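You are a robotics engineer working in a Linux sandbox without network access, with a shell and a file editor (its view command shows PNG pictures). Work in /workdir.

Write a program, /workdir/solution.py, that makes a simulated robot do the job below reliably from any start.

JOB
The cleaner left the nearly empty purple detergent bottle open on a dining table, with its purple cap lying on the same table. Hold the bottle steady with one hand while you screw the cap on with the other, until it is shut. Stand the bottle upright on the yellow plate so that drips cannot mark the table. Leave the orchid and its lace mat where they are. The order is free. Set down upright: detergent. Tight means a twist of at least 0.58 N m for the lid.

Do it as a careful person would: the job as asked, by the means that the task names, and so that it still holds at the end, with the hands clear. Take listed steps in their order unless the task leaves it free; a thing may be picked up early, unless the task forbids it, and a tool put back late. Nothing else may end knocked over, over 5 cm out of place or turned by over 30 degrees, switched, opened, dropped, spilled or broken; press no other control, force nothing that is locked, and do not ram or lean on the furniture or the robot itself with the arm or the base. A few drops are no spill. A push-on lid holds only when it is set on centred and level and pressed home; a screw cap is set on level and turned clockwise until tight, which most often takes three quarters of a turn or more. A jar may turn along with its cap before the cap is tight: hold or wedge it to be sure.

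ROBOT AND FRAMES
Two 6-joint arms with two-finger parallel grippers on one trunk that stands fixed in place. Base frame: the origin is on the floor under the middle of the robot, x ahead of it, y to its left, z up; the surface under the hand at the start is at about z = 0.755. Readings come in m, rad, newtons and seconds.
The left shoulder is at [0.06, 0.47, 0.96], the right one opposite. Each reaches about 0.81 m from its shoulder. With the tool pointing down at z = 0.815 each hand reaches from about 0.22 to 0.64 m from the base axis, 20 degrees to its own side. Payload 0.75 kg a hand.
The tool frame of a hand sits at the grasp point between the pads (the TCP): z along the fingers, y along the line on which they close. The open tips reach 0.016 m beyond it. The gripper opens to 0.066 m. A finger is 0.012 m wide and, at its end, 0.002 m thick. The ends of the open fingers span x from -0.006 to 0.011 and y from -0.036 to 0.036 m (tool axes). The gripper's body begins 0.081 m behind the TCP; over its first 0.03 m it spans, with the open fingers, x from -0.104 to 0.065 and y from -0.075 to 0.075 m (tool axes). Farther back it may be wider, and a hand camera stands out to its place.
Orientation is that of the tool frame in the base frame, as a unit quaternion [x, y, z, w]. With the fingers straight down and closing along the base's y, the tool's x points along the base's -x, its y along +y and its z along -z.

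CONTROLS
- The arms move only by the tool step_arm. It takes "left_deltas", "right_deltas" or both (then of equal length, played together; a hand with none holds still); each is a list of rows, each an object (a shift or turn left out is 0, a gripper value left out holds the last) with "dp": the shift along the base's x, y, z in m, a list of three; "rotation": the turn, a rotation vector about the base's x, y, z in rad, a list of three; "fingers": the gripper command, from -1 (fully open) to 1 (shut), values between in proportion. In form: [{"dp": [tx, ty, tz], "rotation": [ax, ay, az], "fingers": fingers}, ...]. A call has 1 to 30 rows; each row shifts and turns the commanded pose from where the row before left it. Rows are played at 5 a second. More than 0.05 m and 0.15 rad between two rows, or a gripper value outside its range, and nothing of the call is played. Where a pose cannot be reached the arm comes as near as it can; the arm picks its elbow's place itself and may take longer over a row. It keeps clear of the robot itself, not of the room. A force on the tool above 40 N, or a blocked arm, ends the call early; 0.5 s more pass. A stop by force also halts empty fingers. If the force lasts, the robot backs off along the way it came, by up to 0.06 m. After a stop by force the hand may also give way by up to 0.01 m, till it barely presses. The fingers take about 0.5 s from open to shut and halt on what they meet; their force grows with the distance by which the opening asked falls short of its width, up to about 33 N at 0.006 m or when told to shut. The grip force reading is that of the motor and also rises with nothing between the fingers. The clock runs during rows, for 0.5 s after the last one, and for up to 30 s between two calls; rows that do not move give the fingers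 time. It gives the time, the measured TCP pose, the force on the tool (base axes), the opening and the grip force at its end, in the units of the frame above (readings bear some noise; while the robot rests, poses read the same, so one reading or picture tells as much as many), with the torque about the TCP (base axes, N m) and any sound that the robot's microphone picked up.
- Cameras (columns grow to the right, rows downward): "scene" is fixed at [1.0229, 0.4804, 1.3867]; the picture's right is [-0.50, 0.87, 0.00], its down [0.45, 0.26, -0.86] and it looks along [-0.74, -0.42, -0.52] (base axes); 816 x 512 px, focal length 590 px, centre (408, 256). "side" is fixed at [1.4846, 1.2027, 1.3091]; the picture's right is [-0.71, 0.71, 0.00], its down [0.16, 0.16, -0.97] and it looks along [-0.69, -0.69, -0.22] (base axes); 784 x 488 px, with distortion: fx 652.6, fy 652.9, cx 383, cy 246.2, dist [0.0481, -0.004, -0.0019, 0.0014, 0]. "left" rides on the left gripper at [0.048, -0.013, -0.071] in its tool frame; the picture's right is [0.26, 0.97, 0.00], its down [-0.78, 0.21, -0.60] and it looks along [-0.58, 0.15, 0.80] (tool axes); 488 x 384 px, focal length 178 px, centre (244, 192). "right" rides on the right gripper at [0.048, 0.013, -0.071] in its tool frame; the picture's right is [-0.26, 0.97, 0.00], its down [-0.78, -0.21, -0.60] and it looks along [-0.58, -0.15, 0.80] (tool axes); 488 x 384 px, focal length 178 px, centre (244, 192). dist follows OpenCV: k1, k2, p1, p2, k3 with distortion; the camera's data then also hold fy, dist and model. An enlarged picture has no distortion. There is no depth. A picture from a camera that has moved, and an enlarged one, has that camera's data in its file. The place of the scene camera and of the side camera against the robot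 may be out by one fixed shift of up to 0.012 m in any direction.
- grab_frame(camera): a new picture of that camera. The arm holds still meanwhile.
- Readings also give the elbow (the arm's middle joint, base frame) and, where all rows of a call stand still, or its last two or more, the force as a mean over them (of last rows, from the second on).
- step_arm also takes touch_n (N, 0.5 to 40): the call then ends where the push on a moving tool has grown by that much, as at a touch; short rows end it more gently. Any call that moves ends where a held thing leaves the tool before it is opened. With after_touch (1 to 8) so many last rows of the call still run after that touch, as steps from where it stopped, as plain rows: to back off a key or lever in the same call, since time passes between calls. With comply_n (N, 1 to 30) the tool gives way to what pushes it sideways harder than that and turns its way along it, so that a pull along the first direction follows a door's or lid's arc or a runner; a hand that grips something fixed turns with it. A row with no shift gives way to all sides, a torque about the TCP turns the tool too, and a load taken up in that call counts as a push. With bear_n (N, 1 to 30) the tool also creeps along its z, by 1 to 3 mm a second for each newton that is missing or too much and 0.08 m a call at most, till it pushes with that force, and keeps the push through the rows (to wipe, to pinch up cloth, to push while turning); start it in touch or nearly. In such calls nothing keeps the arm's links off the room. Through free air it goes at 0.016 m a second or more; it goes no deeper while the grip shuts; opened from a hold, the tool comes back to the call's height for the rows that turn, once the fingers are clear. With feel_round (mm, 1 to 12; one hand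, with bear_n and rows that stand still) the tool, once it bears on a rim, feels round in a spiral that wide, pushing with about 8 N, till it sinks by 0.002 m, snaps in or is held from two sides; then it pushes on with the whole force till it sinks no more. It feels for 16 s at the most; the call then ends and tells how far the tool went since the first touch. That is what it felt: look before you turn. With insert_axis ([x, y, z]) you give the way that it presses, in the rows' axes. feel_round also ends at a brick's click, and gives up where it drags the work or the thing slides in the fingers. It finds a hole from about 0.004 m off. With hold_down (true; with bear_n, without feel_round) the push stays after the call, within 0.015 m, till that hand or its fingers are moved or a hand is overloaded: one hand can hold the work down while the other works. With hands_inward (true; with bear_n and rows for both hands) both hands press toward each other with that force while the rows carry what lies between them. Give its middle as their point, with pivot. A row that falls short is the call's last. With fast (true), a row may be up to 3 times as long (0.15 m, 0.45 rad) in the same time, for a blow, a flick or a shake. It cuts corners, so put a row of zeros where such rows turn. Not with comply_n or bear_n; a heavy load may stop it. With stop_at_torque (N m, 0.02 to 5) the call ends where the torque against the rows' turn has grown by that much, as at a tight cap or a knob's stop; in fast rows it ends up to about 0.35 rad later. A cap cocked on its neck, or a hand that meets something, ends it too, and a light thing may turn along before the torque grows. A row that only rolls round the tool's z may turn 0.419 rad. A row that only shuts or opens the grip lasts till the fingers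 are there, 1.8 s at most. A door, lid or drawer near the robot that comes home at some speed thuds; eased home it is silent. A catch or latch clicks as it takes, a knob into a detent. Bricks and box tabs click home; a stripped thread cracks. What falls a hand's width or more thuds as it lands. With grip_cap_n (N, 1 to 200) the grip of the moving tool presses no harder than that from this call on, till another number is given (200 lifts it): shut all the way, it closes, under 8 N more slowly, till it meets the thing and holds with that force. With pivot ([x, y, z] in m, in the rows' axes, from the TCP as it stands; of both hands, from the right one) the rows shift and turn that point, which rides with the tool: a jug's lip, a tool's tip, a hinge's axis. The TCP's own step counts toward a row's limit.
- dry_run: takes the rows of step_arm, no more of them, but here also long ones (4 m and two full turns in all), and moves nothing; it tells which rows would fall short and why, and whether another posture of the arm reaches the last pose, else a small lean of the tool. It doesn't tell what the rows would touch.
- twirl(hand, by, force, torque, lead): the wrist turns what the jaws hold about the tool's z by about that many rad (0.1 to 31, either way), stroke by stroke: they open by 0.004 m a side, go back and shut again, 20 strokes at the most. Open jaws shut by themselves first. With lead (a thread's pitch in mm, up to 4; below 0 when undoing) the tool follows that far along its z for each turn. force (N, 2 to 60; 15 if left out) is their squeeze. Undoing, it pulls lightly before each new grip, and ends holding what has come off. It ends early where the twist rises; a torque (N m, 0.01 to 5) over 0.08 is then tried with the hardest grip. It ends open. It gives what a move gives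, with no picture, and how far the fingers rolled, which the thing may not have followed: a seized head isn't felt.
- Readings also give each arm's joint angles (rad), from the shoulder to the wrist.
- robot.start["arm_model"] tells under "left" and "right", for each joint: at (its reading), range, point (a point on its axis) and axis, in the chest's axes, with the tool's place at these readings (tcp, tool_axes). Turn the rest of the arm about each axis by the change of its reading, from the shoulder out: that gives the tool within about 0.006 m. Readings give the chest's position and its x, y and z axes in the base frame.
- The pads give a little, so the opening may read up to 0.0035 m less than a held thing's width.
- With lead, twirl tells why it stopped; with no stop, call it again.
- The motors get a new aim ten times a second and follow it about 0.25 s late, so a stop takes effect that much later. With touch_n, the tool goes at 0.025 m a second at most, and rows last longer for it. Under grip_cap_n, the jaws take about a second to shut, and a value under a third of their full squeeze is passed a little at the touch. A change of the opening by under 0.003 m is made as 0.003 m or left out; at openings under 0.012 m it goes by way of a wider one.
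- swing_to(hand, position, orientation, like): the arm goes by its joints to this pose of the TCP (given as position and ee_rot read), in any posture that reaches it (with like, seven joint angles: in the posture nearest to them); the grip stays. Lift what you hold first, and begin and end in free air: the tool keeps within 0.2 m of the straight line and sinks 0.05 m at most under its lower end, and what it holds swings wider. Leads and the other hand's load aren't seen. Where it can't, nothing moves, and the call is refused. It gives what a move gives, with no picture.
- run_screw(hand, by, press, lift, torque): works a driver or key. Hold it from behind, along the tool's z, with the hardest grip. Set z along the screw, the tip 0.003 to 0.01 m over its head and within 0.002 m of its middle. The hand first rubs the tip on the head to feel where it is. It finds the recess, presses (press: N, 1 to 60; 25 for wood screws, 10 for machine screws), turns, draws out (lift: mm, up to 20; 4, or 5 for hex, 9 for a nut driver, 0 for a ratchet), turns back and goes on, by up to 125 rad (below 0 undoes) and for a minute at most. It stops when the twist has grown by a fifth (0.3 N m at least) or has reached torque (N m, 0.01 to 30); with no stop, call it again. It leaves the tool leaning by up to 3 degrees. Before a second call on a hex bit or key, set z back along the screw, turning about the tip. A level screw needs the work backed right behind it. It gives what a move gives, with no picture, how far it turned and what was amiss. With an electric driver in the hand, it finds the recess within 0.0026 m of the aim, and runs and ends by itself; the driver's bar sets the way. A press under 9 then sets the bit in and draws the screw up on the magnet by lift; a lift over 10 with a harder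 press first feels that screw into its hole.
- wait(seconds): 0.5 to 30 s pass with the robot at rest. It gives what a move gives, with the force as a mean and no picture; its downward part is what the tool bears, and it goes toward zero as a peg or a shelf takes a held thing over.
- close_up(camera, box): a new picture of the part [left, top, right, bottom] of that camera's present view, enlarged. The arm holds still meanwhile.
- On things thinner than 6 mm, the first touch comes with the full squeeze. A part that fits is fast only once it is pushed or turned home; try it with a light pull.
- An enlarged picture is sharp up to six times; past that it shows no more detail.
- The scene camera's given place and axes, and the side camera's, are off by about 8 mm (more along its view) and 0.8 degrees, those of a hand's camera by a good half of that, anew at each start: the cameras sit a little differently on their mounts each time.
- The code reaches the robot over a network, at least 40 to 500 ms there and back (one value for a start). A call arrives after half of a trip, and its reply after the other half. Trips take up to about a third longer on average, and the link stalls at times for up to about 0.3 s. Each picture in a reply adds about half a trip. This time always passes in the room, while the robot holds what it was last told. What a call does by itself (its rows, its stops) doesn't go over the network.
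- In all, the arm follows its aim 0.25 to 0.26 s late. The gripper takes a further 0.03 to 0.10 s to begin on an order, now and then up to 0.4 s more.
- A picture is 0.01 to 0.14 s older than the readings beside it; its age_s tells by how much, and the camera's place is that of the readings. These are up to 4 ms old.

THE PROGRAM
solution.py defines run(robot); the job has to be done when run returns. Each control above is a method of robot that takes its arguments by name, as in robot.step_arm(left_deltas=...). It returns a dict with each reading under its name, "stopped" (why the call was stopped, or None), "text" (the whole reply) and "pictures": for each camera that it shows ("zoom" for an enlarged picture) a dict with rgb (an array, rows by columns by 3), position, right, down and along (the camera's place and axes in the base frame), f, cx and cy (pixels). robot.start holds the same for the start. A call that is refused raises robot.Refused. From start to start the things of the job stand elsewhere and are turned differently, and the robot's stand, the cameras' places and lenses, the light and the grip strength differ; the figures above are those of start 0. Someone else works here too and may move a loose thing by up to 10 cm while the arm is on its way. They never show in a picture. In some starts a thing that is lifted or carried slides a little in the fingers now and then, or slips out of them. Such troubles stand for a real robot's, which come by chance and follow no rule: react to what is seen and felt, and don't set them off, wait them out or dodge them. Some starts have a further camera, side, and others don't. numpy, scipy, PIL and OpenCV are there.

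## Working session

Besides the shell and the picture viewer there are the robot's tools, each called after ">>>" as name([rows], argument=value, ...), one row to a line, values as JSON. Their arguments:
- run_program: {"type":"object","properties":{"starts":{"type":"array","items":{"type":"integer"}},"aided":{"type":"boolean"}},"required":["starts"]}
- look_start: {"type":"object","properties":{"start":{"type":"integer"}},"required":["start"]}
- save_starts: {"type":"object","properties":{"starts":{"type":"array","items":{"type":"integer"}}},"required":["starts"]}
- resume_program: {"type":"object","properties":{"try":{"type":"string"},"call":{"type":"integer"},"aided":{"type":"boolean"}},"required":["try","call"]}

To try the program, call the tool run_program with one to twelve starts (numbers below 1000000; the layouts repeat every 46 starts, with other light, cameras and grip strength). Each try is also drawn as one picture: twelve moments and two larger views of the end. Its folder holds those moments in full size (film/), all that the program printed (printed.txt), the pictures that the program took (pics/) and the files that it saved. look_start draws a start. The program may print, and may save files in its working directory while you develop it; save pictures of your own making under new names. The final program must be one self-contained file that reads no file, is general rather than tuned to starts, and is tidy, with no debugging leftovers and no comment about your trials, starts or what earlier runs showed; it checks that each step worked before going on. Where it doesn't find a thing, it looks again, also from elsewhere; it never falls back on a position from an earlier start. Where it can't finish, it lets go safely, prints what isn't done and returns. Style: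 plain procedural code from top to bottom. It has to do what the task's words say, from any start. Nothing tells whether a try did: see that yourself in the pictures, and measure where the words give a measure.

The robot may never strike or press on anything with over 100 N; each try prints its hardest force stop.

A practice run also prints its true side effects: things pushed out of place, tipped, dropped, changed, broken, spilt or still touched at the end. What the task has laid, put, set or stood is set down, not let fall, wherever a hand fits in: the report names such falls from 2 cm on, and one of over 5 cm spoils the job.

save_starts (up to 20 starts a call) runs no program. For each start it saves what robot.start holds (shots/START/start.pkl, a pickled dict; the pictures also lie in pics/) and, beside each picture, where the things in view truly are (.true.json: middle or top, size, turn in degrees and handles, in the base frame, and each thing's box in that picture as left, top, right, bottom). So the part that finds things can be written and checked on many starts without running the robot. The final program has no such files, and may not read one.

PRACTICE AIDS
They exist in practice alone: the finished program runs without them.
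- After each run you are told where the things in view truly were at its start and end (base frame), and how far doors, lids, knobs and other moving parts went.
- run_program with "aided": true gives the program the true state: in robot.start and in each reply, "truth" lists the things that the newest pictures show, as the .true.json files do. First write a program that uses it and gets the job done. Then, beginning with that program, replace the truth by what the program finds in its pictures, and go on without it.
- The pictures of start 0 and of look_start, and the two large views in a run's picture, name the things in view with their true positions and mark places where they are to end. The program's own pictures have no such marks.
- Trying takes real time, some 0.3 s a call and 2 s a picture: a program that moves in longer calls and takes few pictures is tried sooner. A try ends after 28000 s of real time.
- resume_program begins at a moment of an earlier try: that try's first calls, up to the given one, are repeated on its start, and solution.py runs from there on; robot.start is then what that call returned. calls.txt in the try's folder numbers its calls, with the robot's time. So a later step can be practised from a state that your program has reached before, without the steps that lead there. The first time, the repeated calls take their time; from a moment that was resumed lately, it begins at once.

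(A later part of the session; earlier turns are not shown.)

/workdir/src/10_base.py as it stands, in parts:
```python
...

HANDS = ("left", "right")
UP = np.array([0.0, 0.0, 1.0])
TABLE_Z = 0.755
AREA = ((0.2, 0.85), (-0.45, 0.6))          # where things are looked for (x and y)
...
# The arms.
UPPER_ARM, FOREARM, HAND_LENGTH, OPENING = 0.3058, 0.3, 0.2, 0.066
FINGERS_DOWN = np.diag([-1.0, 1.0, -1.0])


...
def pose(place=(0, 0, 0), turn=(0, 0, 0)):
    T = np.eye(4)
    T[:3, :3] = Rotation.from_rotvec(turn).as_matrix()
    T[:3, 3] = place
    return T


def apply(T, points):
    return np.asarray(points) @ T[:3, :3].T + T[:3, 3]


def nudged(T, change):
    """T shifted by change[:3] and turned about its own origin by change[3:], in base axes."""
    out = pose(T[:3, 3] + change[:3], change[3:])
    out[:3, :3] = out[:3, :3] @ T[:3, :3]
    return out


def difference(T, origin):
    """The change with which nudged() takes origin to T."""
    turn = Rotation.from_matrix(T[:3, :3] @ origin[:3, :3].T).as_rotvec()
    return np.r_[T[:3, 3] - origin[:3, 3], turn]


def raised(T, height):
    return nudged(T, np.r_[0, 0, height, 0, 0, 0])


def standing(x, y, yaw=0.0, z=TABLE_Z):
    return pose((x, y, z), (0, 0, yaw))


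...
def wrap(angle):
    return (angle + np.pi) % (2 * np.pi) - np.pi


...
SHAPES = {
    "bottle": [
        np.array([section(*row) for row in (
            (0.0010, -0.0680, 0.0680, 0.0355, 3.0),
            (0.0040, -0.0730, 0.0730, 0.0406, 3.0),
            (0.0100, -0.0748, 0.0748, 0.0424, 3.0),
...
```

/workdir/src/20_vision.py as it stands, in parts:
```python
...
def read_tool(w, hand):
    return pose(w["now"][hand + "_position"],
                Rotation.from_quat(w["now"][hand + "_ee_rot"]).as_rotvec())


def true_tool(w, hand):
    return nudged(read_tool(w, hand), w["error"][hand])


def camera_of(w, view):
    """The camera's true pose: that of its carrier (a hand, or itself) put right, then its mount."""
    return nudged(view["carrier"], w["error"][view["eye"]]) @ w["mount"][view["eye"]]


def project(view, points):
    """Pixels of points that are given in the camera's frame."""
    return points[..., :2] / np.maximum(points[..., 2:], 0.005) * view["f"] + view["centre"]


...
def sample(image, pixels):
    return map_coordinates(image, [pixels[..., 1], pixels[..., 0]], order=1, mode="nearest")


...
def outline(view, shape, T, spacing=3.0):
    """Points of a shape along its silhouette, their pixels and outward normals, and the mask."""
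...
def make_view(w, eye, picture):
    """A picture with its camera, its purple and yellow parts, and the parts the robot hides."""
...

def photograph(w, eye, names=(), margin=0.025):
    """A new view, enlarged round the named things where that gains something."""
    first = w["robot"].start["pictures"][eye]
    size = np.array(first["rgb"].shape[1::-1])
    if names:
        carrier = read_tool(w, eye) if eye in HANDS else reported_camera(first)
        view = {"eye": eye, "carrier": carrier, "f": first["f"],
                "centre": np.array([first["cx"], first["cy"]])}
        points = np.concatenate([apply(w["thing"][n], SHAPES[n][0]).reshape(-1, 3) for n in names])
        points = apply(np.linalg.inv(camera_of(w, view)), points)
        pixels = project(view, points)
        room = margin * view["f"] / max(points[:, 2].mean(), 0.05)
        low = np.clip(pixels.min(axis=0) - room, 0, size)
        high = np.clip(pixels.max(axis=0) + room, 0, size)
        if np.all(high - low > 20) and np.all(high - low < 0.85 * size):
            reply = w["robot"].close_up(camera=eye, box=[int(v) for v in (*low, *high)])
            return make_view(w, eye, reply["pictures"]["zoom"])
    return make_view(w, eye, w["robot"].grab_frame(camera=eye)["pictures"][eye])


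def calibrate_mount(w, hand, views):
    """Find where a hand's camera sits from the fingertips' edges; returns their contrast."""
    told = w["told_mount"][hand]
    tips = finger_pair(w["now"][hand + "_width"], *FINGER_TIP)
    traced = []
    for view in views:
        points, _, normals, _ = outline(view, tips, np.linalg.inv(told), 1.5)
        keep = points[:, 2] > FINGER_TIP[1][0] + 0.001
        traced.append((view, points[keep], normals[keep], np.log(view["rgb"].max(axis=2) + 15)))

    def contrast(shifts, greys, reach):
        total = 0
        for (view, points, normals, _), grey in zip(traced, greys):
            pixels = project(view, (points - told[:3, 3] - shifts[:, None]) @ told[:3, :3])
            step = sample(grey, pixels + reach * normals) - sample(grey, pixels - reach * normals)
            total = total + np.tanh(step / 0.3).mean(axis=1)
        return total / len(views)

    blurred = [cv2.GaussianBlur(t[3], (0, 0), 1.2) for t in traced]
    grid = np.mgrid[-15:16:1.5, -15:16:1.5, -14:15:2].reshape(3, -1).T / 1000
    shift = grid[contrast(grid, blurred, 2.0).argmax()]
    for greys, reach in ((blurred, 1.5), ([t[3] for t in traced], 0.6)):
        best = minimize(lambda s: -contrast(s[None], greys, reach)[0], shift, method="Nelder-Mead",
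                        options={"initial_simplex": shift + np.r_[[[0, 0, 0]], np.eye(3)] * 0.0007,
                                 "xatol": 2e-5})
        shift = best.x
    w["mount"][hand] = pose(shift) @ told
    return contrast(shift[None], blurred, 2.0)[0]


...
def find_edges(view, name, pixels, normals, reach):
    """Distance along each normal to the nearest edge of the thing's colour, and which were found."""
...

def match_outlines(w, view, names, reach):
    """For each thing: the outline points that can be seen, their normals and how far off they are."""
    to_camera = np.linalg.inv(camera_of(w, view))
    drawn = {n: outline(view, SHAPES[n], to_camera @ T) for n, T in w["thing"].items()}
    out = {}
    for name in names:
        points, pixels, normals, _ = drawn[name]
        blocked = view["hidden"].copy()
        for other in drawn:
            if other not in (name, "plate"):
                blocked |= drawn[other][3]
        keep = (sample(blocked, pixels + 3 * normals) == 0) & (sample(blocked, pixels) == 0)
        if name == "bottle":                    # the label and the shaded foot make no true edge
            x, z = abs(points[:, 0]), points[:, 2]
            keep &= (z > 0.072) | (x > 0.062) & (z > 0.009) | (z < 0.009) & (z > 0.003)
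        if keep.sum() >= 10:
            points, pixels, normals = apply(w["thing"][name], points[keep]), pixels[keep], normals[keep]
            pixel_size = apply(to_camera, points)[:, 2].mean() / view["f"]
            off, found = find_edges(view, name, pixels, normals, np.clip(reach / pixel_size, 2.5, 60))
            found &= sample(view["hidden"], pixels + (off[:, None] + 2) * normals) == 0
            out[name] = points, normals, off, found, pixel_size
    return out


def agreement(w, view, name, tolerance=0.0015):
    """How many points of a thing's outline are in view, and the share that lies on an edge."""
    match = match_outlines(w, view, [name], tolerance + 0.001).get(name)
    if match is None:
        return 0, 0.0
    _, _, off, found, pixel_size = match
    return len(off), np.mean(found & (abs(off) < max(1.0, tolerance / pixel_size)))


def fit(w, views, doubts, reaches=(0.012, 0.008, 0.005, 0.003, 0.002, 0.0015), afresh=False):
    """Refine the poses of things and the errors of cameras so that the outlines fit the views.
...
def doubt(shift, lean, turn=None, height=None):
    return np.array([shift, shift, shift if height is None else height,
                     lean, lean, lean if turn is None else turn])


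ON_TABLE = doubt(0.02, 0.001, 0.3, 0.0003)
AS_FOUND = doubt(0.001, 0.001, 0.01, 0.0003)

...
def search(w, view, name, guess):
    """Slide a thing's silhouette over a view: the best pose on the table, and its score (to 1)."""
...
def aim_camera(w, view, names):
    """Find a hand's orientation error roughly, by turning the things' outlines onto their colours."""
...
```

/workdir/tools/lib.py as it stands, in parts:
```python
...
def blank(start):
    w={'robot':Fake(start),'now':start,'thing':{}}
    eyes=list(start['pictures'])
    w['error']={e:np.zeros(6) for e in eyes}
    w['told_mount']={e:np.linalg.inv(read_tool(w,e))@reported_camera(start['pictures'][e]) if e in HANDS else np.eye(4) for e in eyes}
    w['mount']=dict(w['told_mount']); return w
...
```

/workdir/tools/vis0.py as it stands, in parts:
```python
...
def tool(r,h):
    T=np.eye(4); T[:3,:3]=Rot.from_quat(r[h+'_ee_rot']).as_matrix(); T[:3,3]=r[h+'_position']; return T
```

View /tmp/m.png

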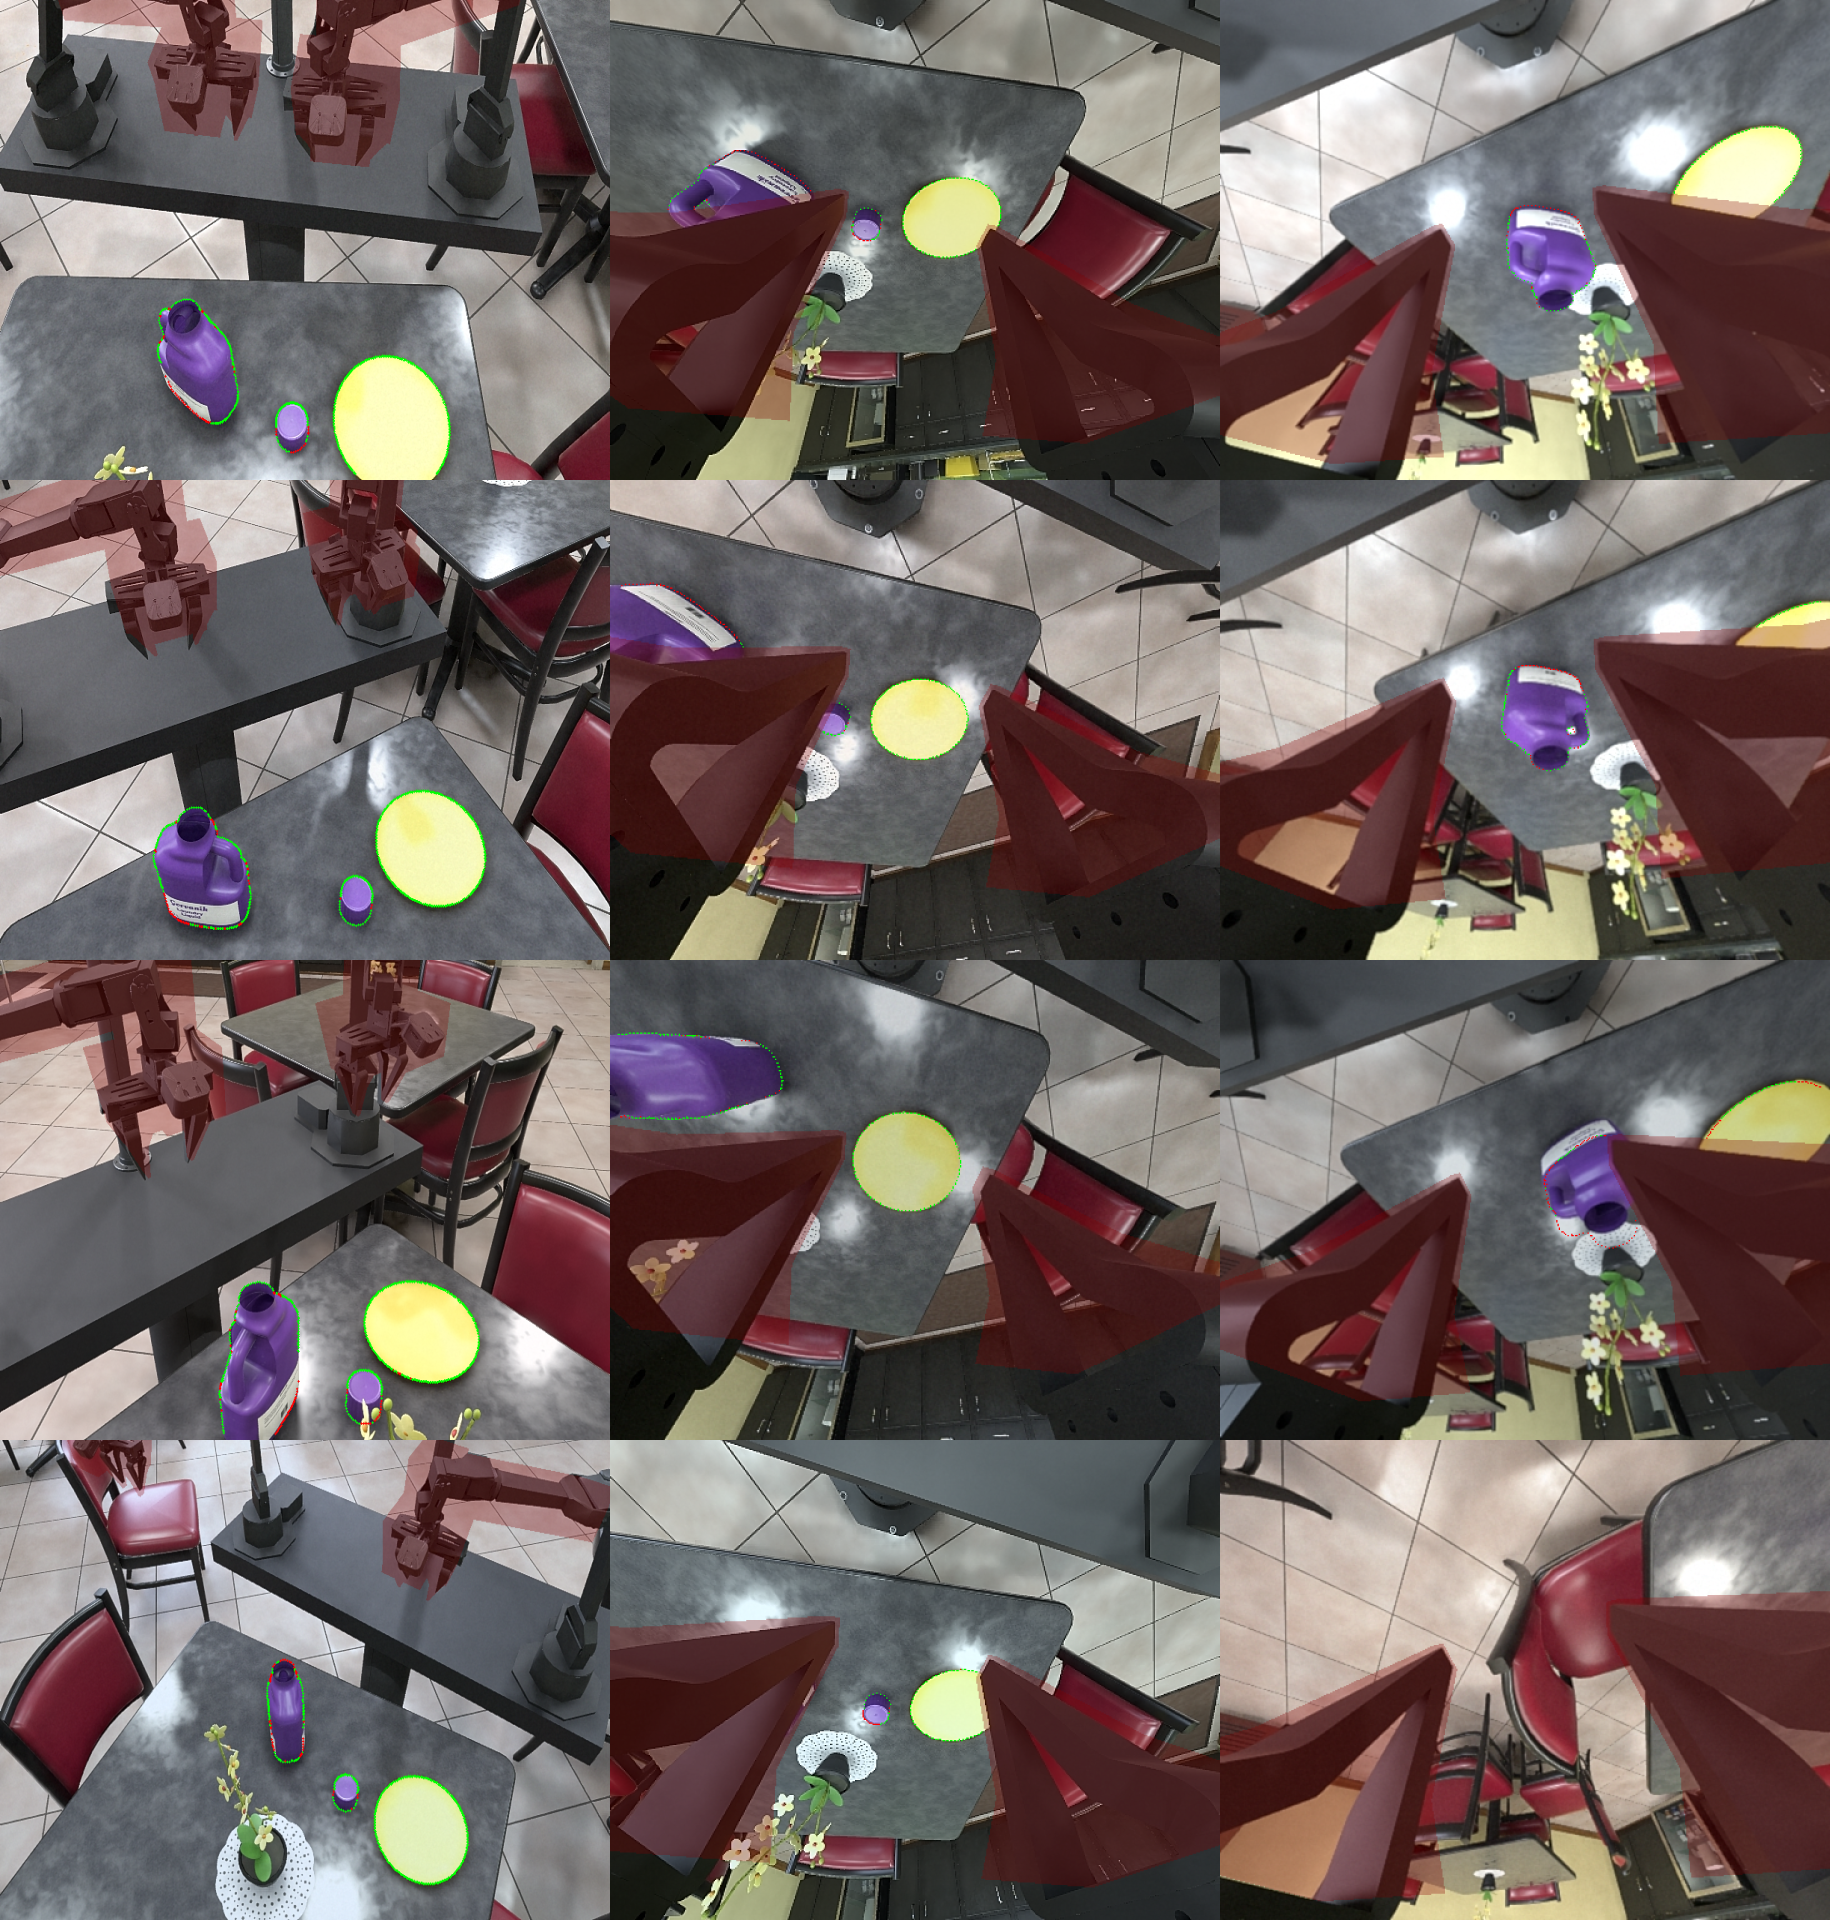

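```bash
cd /workdir; python3 - <<'E'
p='src/20_vision.py'; s=open(p).read()
a=s.index('def photograph'); b=s.index('def calibrate_mount')
s=s[:a]+'''def photograph(w, eye):
    return w["robot"].grab_frame(camera=eye)["pictures"][eye]


def enlarge(w, view, point, radius):
    """A new view from the same camera, enlarged round a point; None if that is out of sight."""
    seen = apply(np.linalg.inv(camera_of(w, view)), point)
    middle, room = project(view, seen), radius * view["f"] / max(seen[2], 0.05)
    size = view["rgb"].shape[1::-1]
    low, high = np.clip(middle - room, 0, size), np.clip(middle + room, 0, size)
    if np.any(high - low < room):
        return None
    reply = w["robot"].close_up(camera=view["eye"], box=[int(v) for v in (*low, *high)])
    return make_view(w, view["eye"], reply["pictures"]["zoom"])


'''+s[b:]
a=s.index('def match_outlines'); b=s.index('def agreement')
s=s[:a]+'''def visible_outlines(w, view, names):
    """For each thing in view: the points of its outline that can show, their pixels and normals."""
    to_camera = np.linalg.inv(camera_of(w, view))
    drawn = {n: outline(view, SHAPES[n], to_camera @ T) for n, T in w["thing"].items()}
    out = {}
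    for name in names:
        points, pixels, normals, _ = drawn[name]
        blocked = view["hidden"].copy()
        for other in drawn:
            if other not in (name, "plate"):
                blocked |= drawn[other][3]
        keep = (sample(blocked, pixels + 3 * normals) == 0) & (sample(blocked, pixels) == 0)
        if name == "bottle":                    # the white label makes no purple edge
            keep &= (points[:, 2] > 0.072) | (abs(points[:, 0]) > 0.062)
        if keep.sum() >= 10:
            out[name] = apply(w["thing"][name], points[keep]), pixels[keep], normals[keep]
    return out


def match_outlines(w, view, names, reach):
    """For each thing in view: its outline's points and normals, and how far off the edges lie."""
    to_camera = np.linalg.inv(camera_of(w, view))
    out = {}
    for name, (points, pixels, normals) in visible_outlines(w, view, names).items():
        pixel_size = apply(to_camera, points)[:, 2].mean() / view["f"]
        off, found = find_edges(view, name, pixels, normals, np.clip(reach / pixel_size, 2.5, 60))
        found &= sample(view["hidden"], pixels + (off[:, None] + 2) * normals) == 0
        out[name] = points, normals, off, found, pixel_size
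    return out


'''+s[b:]
s=s.replace('''    for name in names:
        T = w["thing"][name]
        points, _, normals, _ = outline(view, SHAPES[name], np.linalg.inv(camera_of(w, view)) @ T)
        colour = cv2.GaussianBlur((view["colour"][name] > 0.18).astype(np.float32), (0, 0), 2)
        offsets = apply(T, points) - tool[:3, 3]
''','''    for name, (points, _, normals) in visible_outlines(w, view, names).items():
        colour = cv2.GaussianBlur((view["colour"][name] > 0.18).astype(np.float32), (0, 0), 2)
        offsets = points - tool[:3, 3]
''')
open(p,'w').write(s)
E
cat > src/30_survey.py <<'E'


def support(w, views, name):
    """How well the views bear out a thing's pose: points on its edges, less some for the others."""
    rated = [agreement(w, view, name, 0.003) for view in views]
    return sum(np.sqrt(count) * (share - 0.35) for count, share in rated)


def candidates(w, view, name):
    """The likeliest poses of a thing in one view."""
    w["thing"].pop(name, None)
    T, score = search(w, view, name, standing(0.45, 0.1))
    if name != "bottle":
        return [T] if score > 0.3 else []
    tried = [search(w, view, name, standing(*T[:2, 3], yaw)) for yaw in np.arange(12) * np.pi / 6]
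    tried.sort(key=lambda found: -found[1])
    return [P for T, score in tried[:3] if score > 0.3 for P in (T, T @ pose(turn=np.pi * UP))]


def locate(w, views, name):
    """Find a thing anywhere on the table. True if it is found."""
    best = None
    for view in views:
        for T in candidates(w, view, name):
            w["thing"][name] = T
            fit(w, [view], {name: ON_TABLE}, (0.015, 0.01, 0.008, 0.006))
            count, share = agreement(w, view, name, 0.004)
            merit = support(w, views, name)
            if count >= 12 and share > 0.5 and (best is None or merit > best[0]):
                best = merit, w["thing"][name]
    w["thing"].pop(name, None)
    if best:
        w["thing"][name] = best[1]
    return best is not None


def view_quality(w, view):
    """The share of all outlines in a view that lies on edges; 0 if too little is in view."""
    rated = [agreement(w, view, name) for name in w["thing"]]
    total = sum(count for count, _ in rated)
    return sum(count * share for count, share in rated) / total if total >= 25 else 0.0


def align_hand(w, view):
    """Fit a hand's error to its camera's view, from the present value or from a rough search."""
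    hand, fixed = view["eye"], {name: AS_FOUND / 100 for name in w["thing"]}
    before, tried = w["error"][hand], []
    for rough in (False, True):
        w["error"][hand] = before
        if rough:
            aim_camera(w, view, list(fixed))
        fit(w, [view], {hand: doubt(0.006, 0.04), **fixed}, (0.02, 0.015, 0.01, 0.006, 0.004, 0.002))
        tried.append((view_quality(w, view), w["error"][hand]))
        if tried[-1][0] > 0.75:
            break
    quality, error = max(tried, key=lambda t: t[0])
    w["error"][hand] = error if quality > 0.4 else before


def is_seen(w, views, name):
    return any(count >= 15 and share > 0.6 for count, share in (agreement(w, v, name) for v in views))


def refine(w, views):
    doubts = {name: IN_HAND if name in w["held"] else AS_FOUND for name in w["thing"]}
    fit(w, views, {**doubts, **{hand: doubt(0.002, 0.02) for hand in HANDS}})


def look(w):
    """Bring the things' poses and the hands' errors up to date; w["seen"] tells what was seen."""
    views = [make_view(w, eye, photograph(w, eye)) for eye in EYES]
    things, errors = dict(w["thing"]), dict(w["error"])
    refine(w, views)
    lost = [name for name in SHAPES if name not in things or not is_seen(w, views, name)]
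    if lost or min(view_quality(w, view) for view in views[1:]) < 0.6:
        w["error"] = errors
        w["thing"] = {name: T for name, T in things.items() if name not in lost}
        for name in lost:
            if name in w["held"] or not locate(w, views, name):
                w["thing"].update({name: things[name]} if name in things else {})
        for view in views[1:]:
            align_hand(w, view)
        refine(w, views)
    w["seen"] = {name for name in w["thing"] if is_seen(w, views, name)}
    w["sighted"] = {view["eye"] for view in views if view_quality(w, view) > 0.6}
    for name, (hand, _) in w["held"].items():
        w["held"][name] = hand, np.linalg.inv(true_tool(w, hand)) @ w["thing"][name]
    return views


def calibrate(w, first):
    """Fit the mounts of the hands' cameras, then the errors of all cameras and the things together."""
    pictures = {eye: photograph(w, eye) for eye in EYES}
    for hand in HANDS:
        calibrate_mount(w, hand, [first[hand], make_view(w, hand, pictures[hand])])
    views = [make_view(w, eye, pictures[eye]) for eye in EYES]
    cameras = {"scene": doubt(0.006, 0.008), **{hand: doubt(0.003, 0.05) for hand in HANDS}}
    for asked in (views[:1], views):
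        for name in SHAPES:
            locate(w, asked, name)
        things = {name: ON_TABLE for name in w["thing"]}
        fit(w, asked, {**cameras, **things}, (0.008, 0.005, 0.003, 0.002), afresh=True)
        for view in views[1:]:
            align_hand(w, view)
        fit(w, views, {**cameras, **things}, (0.01, 0.008, 0.006, 0.004, 0.003, 0.002), afresh=True)
E
cat > src/40_arms.py <<'E'


# ---------------------------------------------------------------- the arms

def tool_pose(place, heading, tilt=0.0):
    """Fingers down, then tilted up toward the heading; they close across the heading."""
    return pose(place, heading * UP) @ pose(turn=(0, -tilt, 0)) @ FINGERS_DOWN


def backed(T, distance):
    return T @ pose((0, 0, -distance))


def as_read(w, hand, T):
    return nudged(T, -w["error"][hand])


def bearing(w, hand, point):
    x, y = (np.asarray(point)[:2] - w["shoulder"][hand][:2])
    return np.arctan2(y, x)


def comfort(w, hand, T):
    """How far a tool pose lies inside the arm's limits; below 0 it is out of reach."""
    T = as_read(w, hand, T)
    wrist = backed(T, HAND_LENGTH)[:3, 3]
    span = np.linalg.norm(wrist - w["shoulder"][hand])
    rise = np.arcsin((wrist[2] - w["shoulder"][hand][2]) / span)
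    bend = np.arccos(min(span / ARM_LENGTH, 1))
    forearm = Rotation.from_euler("ZY", [bearing(w, hand, wrist), bend - rise]).as_matrix()
    x, y, z = (forearm.T @ T[:3, :3]).T
    roll, pitch, twist = np.arctan2(z[1], -z[2]), np.arccos(np.clip(z[0], -1, 1)), np.arctan2(y[0], -x[0])
    return min((0.975 * ARM_LENGTH - span) * 10, rise + bend - 0.2, pitch - 0.25, 2.15 - pitch,
               2.95 - abs(roll), 2.95 - abs(twist))


def path(w, hand, start, end, pace):
    """Poses from start to end, at most pace apart, that turn the way the wrist can."""
    ends = []
    for T in (start, end):
        turn = Rotation.from_matrix((T @ FINGERS_DOWN)[:3, :3])
        ahead = bearing(w, hand, T[:3, 3])
        heading = ahead + wrap(2 * np.arctan2(*turn.as_quat()[2:]) - ahead)
        ends.append(np.r_[T[:3, 3], heading, (Rotation.from_rotvec(-heading * UP) * turn).as_rotvec()])
    way = ends[1] - ends[0]
    length = max(np.linalg.norm(way[:3]), (abs(way[3]) + np.linalg.norm(way[4:])) / 4)
    return [pose(p[:3], p[3] * UP) @ pose(turn=p[4:]) @ FINGERS_DOWN
            for p in np.linspace(*ends, int(length / pace) + 2)]


def clearance(w, hand, poses, names):
    """The least distance from the hand at these poses to the table, the named things and the other hand."""
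    other = true_tool(w, HANDS[hand == "left"])
    points = np.concatenate([apply(other, HAND_CORNERS)] + [
        apply(w["thing"][n], stack[:, ::3]).reshape(-1, 3) for n in names for stack in SHAPES[n]])
    least = np.inf
    for T in poses:
        local = apply(np.linalg.inv(T), points)[:, None]
        outside = np.maximum(np.maximum(HAND_BOXES[:, 0] - local, local - HAND_BOXES[:, 1]), 0)
        least = min(least, np.sqrt((outside ** 2).sum(axis=2).min()),
                    apply(T, HAND_CORNERS)[:, 2].min() - TABLE_Z)
    return least


def take_reply(w, reply):
    """Keep the readings, and let what is held follow its hand. False if the call was stopped."""
    w["now"] = reply
    for name, (hand, grip) in w["held"].items():
        w["thing"][name] = true_tool(w, hand) @ grip
    return not reply["stopped"]


def play(w, hand, rows, **options):
    return all(take_reply(w, w["robot"].step_arm(**{hand + "_deltas": rows[k:k + 30]}, **options))
               for k in range(0, len(rows), 30))


def row(change):
    return {"dp": [float(v) for v in change[:3]], "rotation": [float(v) for v in change[3:]]}


def move(w, hand, targets, pace=FREE_PACE, **options):
    poses = [true_tool(w, hand)]
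    for target in targets:
        poses += path(w, hand, poses[-1], target, pace)[1:]
    poses = [as_read(w, hand, T) for T in poses]
    return play(w, hand, [row(difference(b, a)) for a, b in zip(poses, poses[1:])] + [{}], **options)


def settle(w, hand, target, tolerance=0.0012, tries=4):
    """Make up for the joints' friction with a few small moves. Returns the distance that is left."""
    for attempt in range(tries + 1):
        miss = difference(as_read(w, hand, target), read_tool(w, hand))
        left = max(np.linalg.norm(miss[:3]), 0.06 * np.linalg.norm(miss[3:]))
        count = int(left / SLOW_PACE) + 1
        if left < tolerance or attempt == tries or not play(w, hand, [row(0.75 * miss / count)] * count + [{}]):
            return left


def set_fingers(w, hand, opening, force=200):
    """Open or shut the fingers; returns how wide they end."""
    play(w, hand, [{"fingers": 1 - 2 * opening / OPENING}, {}], grip_cap_n=force)
    return w["now"][hand + "_width"]


def overhead(w, hand, T):
    """T raised to the travelling height, and drawn toward the shoulder until it is in reach."""
    T = raised(T, max(TRAVEL_Z - T[2, 3], 0))
    inward = -0.01 * pose(turn=bearing(w, hand, T[:3, 3]) * UP)[:3, 0]
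    drawn_in = [nudged(T, np.r_[k * inward, 0, 0, 0]) for k in range(16)]
    return next((P for P in drawn_in if comfort(w, hand, P) > 0), T)


def route(w, hand, target):
    """Waypoints of a way to target that is in reach and clear, or None."""
    start = true_tool(w, hand)
    names = [name for name in w["thing"] if name not in w["held"] or w["held"][name][0] != hand]
    room = min(0.03, 0.7 * clearance(w, hand, [start, target], names))
    high = overhead(w, hand, start), overhead(w, hand, target)
    for stops in ([target], [high[1], target], [high[0], target], [*high, target]):
        poses = [P for a, b in zip([start] + stops, stops) for P in path(w, hand, a, b, 0.015)[1:]]
        if min(comfort(w, hand, P) for P in poses) > -0.08 and clearance(w, hand, poses, names) >= room:
            return stops
    return None


def travel(w, hand, target):
    stops = route(w, hand, target)
    return stops is not None and move(w, hand, stops)


def watch_pose(w, hand):
    """Where a hand waits, out of the way, with its camera on the table."""
    place, towards = np.array(WATCH[hand])
    x, y, z = towards - place
    return tool_pose(place, np.arctan2(y, x), np.arctan2(np.hypot(x, y), -z))
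E
python3 - <<'E'
p='/workdir/src/10_base.py'; s=open(p).read()
s=s.replace('''UPPER_ARM, FOREARM, HAND_LENGTH, OPENING = 0.3058, 0.3, 0.2, 0.066
FINGERS_DOWN = np.diag([-1.0, 1.0, -1.0])
''','''ARM_LENGTH, HAND_LENGTH, OPENING = 0.6058, 0.2, 0.066
FINGERS_DOWN = np.diag([-1.0, 1.0, -1.0, 1.0])
FREE_PACE, CARRY_PACE, SLOW_PACE = 0.03, 0.012, 0.005           # metres a row
TRAVEL_Z = TABLE_Z + 0.28
WATCH = {"left": ((0.32, 0.27, 1.08), (0.47, 0.10, 0.80)),     # a hand's place and where it points
         "right": ((0.28, -0.21, 1.08), (0.46, 0.04, 0.80))}
''').replace('''HANDS = ("left", "right")
''','''HANDS = ("left", "right")
EYES = ("scene",) + HANDS
''')
s+='''HAND_BOXES = np.array([((-0.007, -0.037, -0.01), (0.012, 0.037, 0.016)),
                       ((-0.022, -0.057, -0.05), (0.022, 0.057, -0.01)),
                       ((-0.035, -0.072, -0.081), (0.065, 0.072, -0.05)),
                       ((-0.104, -0.075, -0.145), (0.065, 0.075, -0.081)),
                       ((-0.04, -0.04, -0.24), (0.04, 0.04, -0.145))])
HAND_CORNERS = np.array([(x, y, z) for box in HAND_BOXES
                         for x in box[:, 0] for y in box[:, 1] for z in box[:, 2]])
'''
open(p,'w').write(s)
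p='/workdir/src/20_vision.py'; s=open(p).read()
s=s.replace("AS_FOUND = doubt(0.001, 0.001, 0.01, 0.0003)","AS_FOUND = doubt(0.002, 0.002, 0.03, 0.0005)\nIN_HAND = doubt(0.003, 0.04)")
open(p,'w').write(s)
E
cat > /tmp/d.py <<'E'
exec(open('tools/lib.py').read())
st=pickle.load(open(f'shots/0/start.pkl','rb')); print(st['arm_model']['left'], st['chest axes'], st['chest position'])
w=blank(st); w['shoulder']={h:np.array(st['chest position'])+st['arm_model'][h]['point'][1] for h in HANDS}
print(w['shoulder'])
for h in HANDS:
    T=read_tool(w,h); hand=h
    wrist = backed(T, HAND_LENGTH)[:3, 3]
    span = np.linalg.norm(wrist - w["shoulder"][hand])
    rise = np.arcsin((wrist[2] - w["shoulder"][hand][2]) / span)
    bend = np.arccos(min(span / ARM_LENGTH, 1))
    forearm = Rotation.from_euler("ZY", [bearing(w, hand, wrist), bend - rise]).as_matrix()
    x, y, z = (forearm.T @ T[:3, :3]).T
    roll, pitch, twist = np.arctan2(z[1], -z[2]), np.arccos(np.clip(z[0], -1, 1)), np.arctan2(y[0], -x[0])
    print(roll,pitch,twist,st[h+'_joint angles'],comfort(w,h,T),comfort(w,h,watch_pose(w,h)))
E
python3 /tmp/d.py
```

```text
{'at': [0.8779, 0.14835, 0.0, 1.28404, -0.00035, 1.71932, 0.8765], 'range': [[-3.05433, 3.05433], [-1.81514, 1.22173], [0.0, 0.0], [0.03491, 3.10669], [-3.05433, 3.05433], [-1.8326, 2.19911], [-3.05433, 3.05433]], 'point': [[0.06, 0.47, -0.048], [0.06, 0.47, 0.0], [0.06, 0.47, 0.0], [0.1259, 0.3906, 0.2879], [0.2525, 0.2382, 0.3155], [0.3157, 0.1619, 0.3293], [0.3151, 0.1628, 0.2245]], 'axis': [[0.0, 0.0, -1.0], [0.7694, 0.6388, 0.0], [0.0, 0.0, 0.0], [0.7694, 0.6388, 0.0], [-0.6326, 0.7621, -0.1379], [0.7694, 0.6388, 0.0003], [0.0063, -0.0081, 0.9999]], 'slides': [False, False, False, False, False, False, False], 'tcp': [0.3146, 0.1636, 0.1295], 'tool_axes':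 [[-1.0, 0.0005, 0.0055], [0.0006, 1.0, 0.0081], [-0.0055, 0.0081, -1.0]]} [[1.0, 0.0002, 0.0], [-0.0002, 1.0, 0.0], [0.0, 0.0, 1.0]] [0.0, -0.0001, 0.96]
{'left': array([0.1, 0.5, 1. ]), 'right': array([ 0.1, -0.5,  1. ])}
0.0005011778551563884 1.7253803193841228 -0.8776788615576884 [0.878, 0.148, 0.0, 1.285, 0.0, 1.719, 0.876] 0.42461968061587707 0.6410215116996782
-0.0006164844995361424 1.8233704892555238 1.0614897899221836 [1.063, 0.372, 0.0, 0.965, 0.0, 1.819, 1.061] 0.2881726706560117 0.4052534533611939
```

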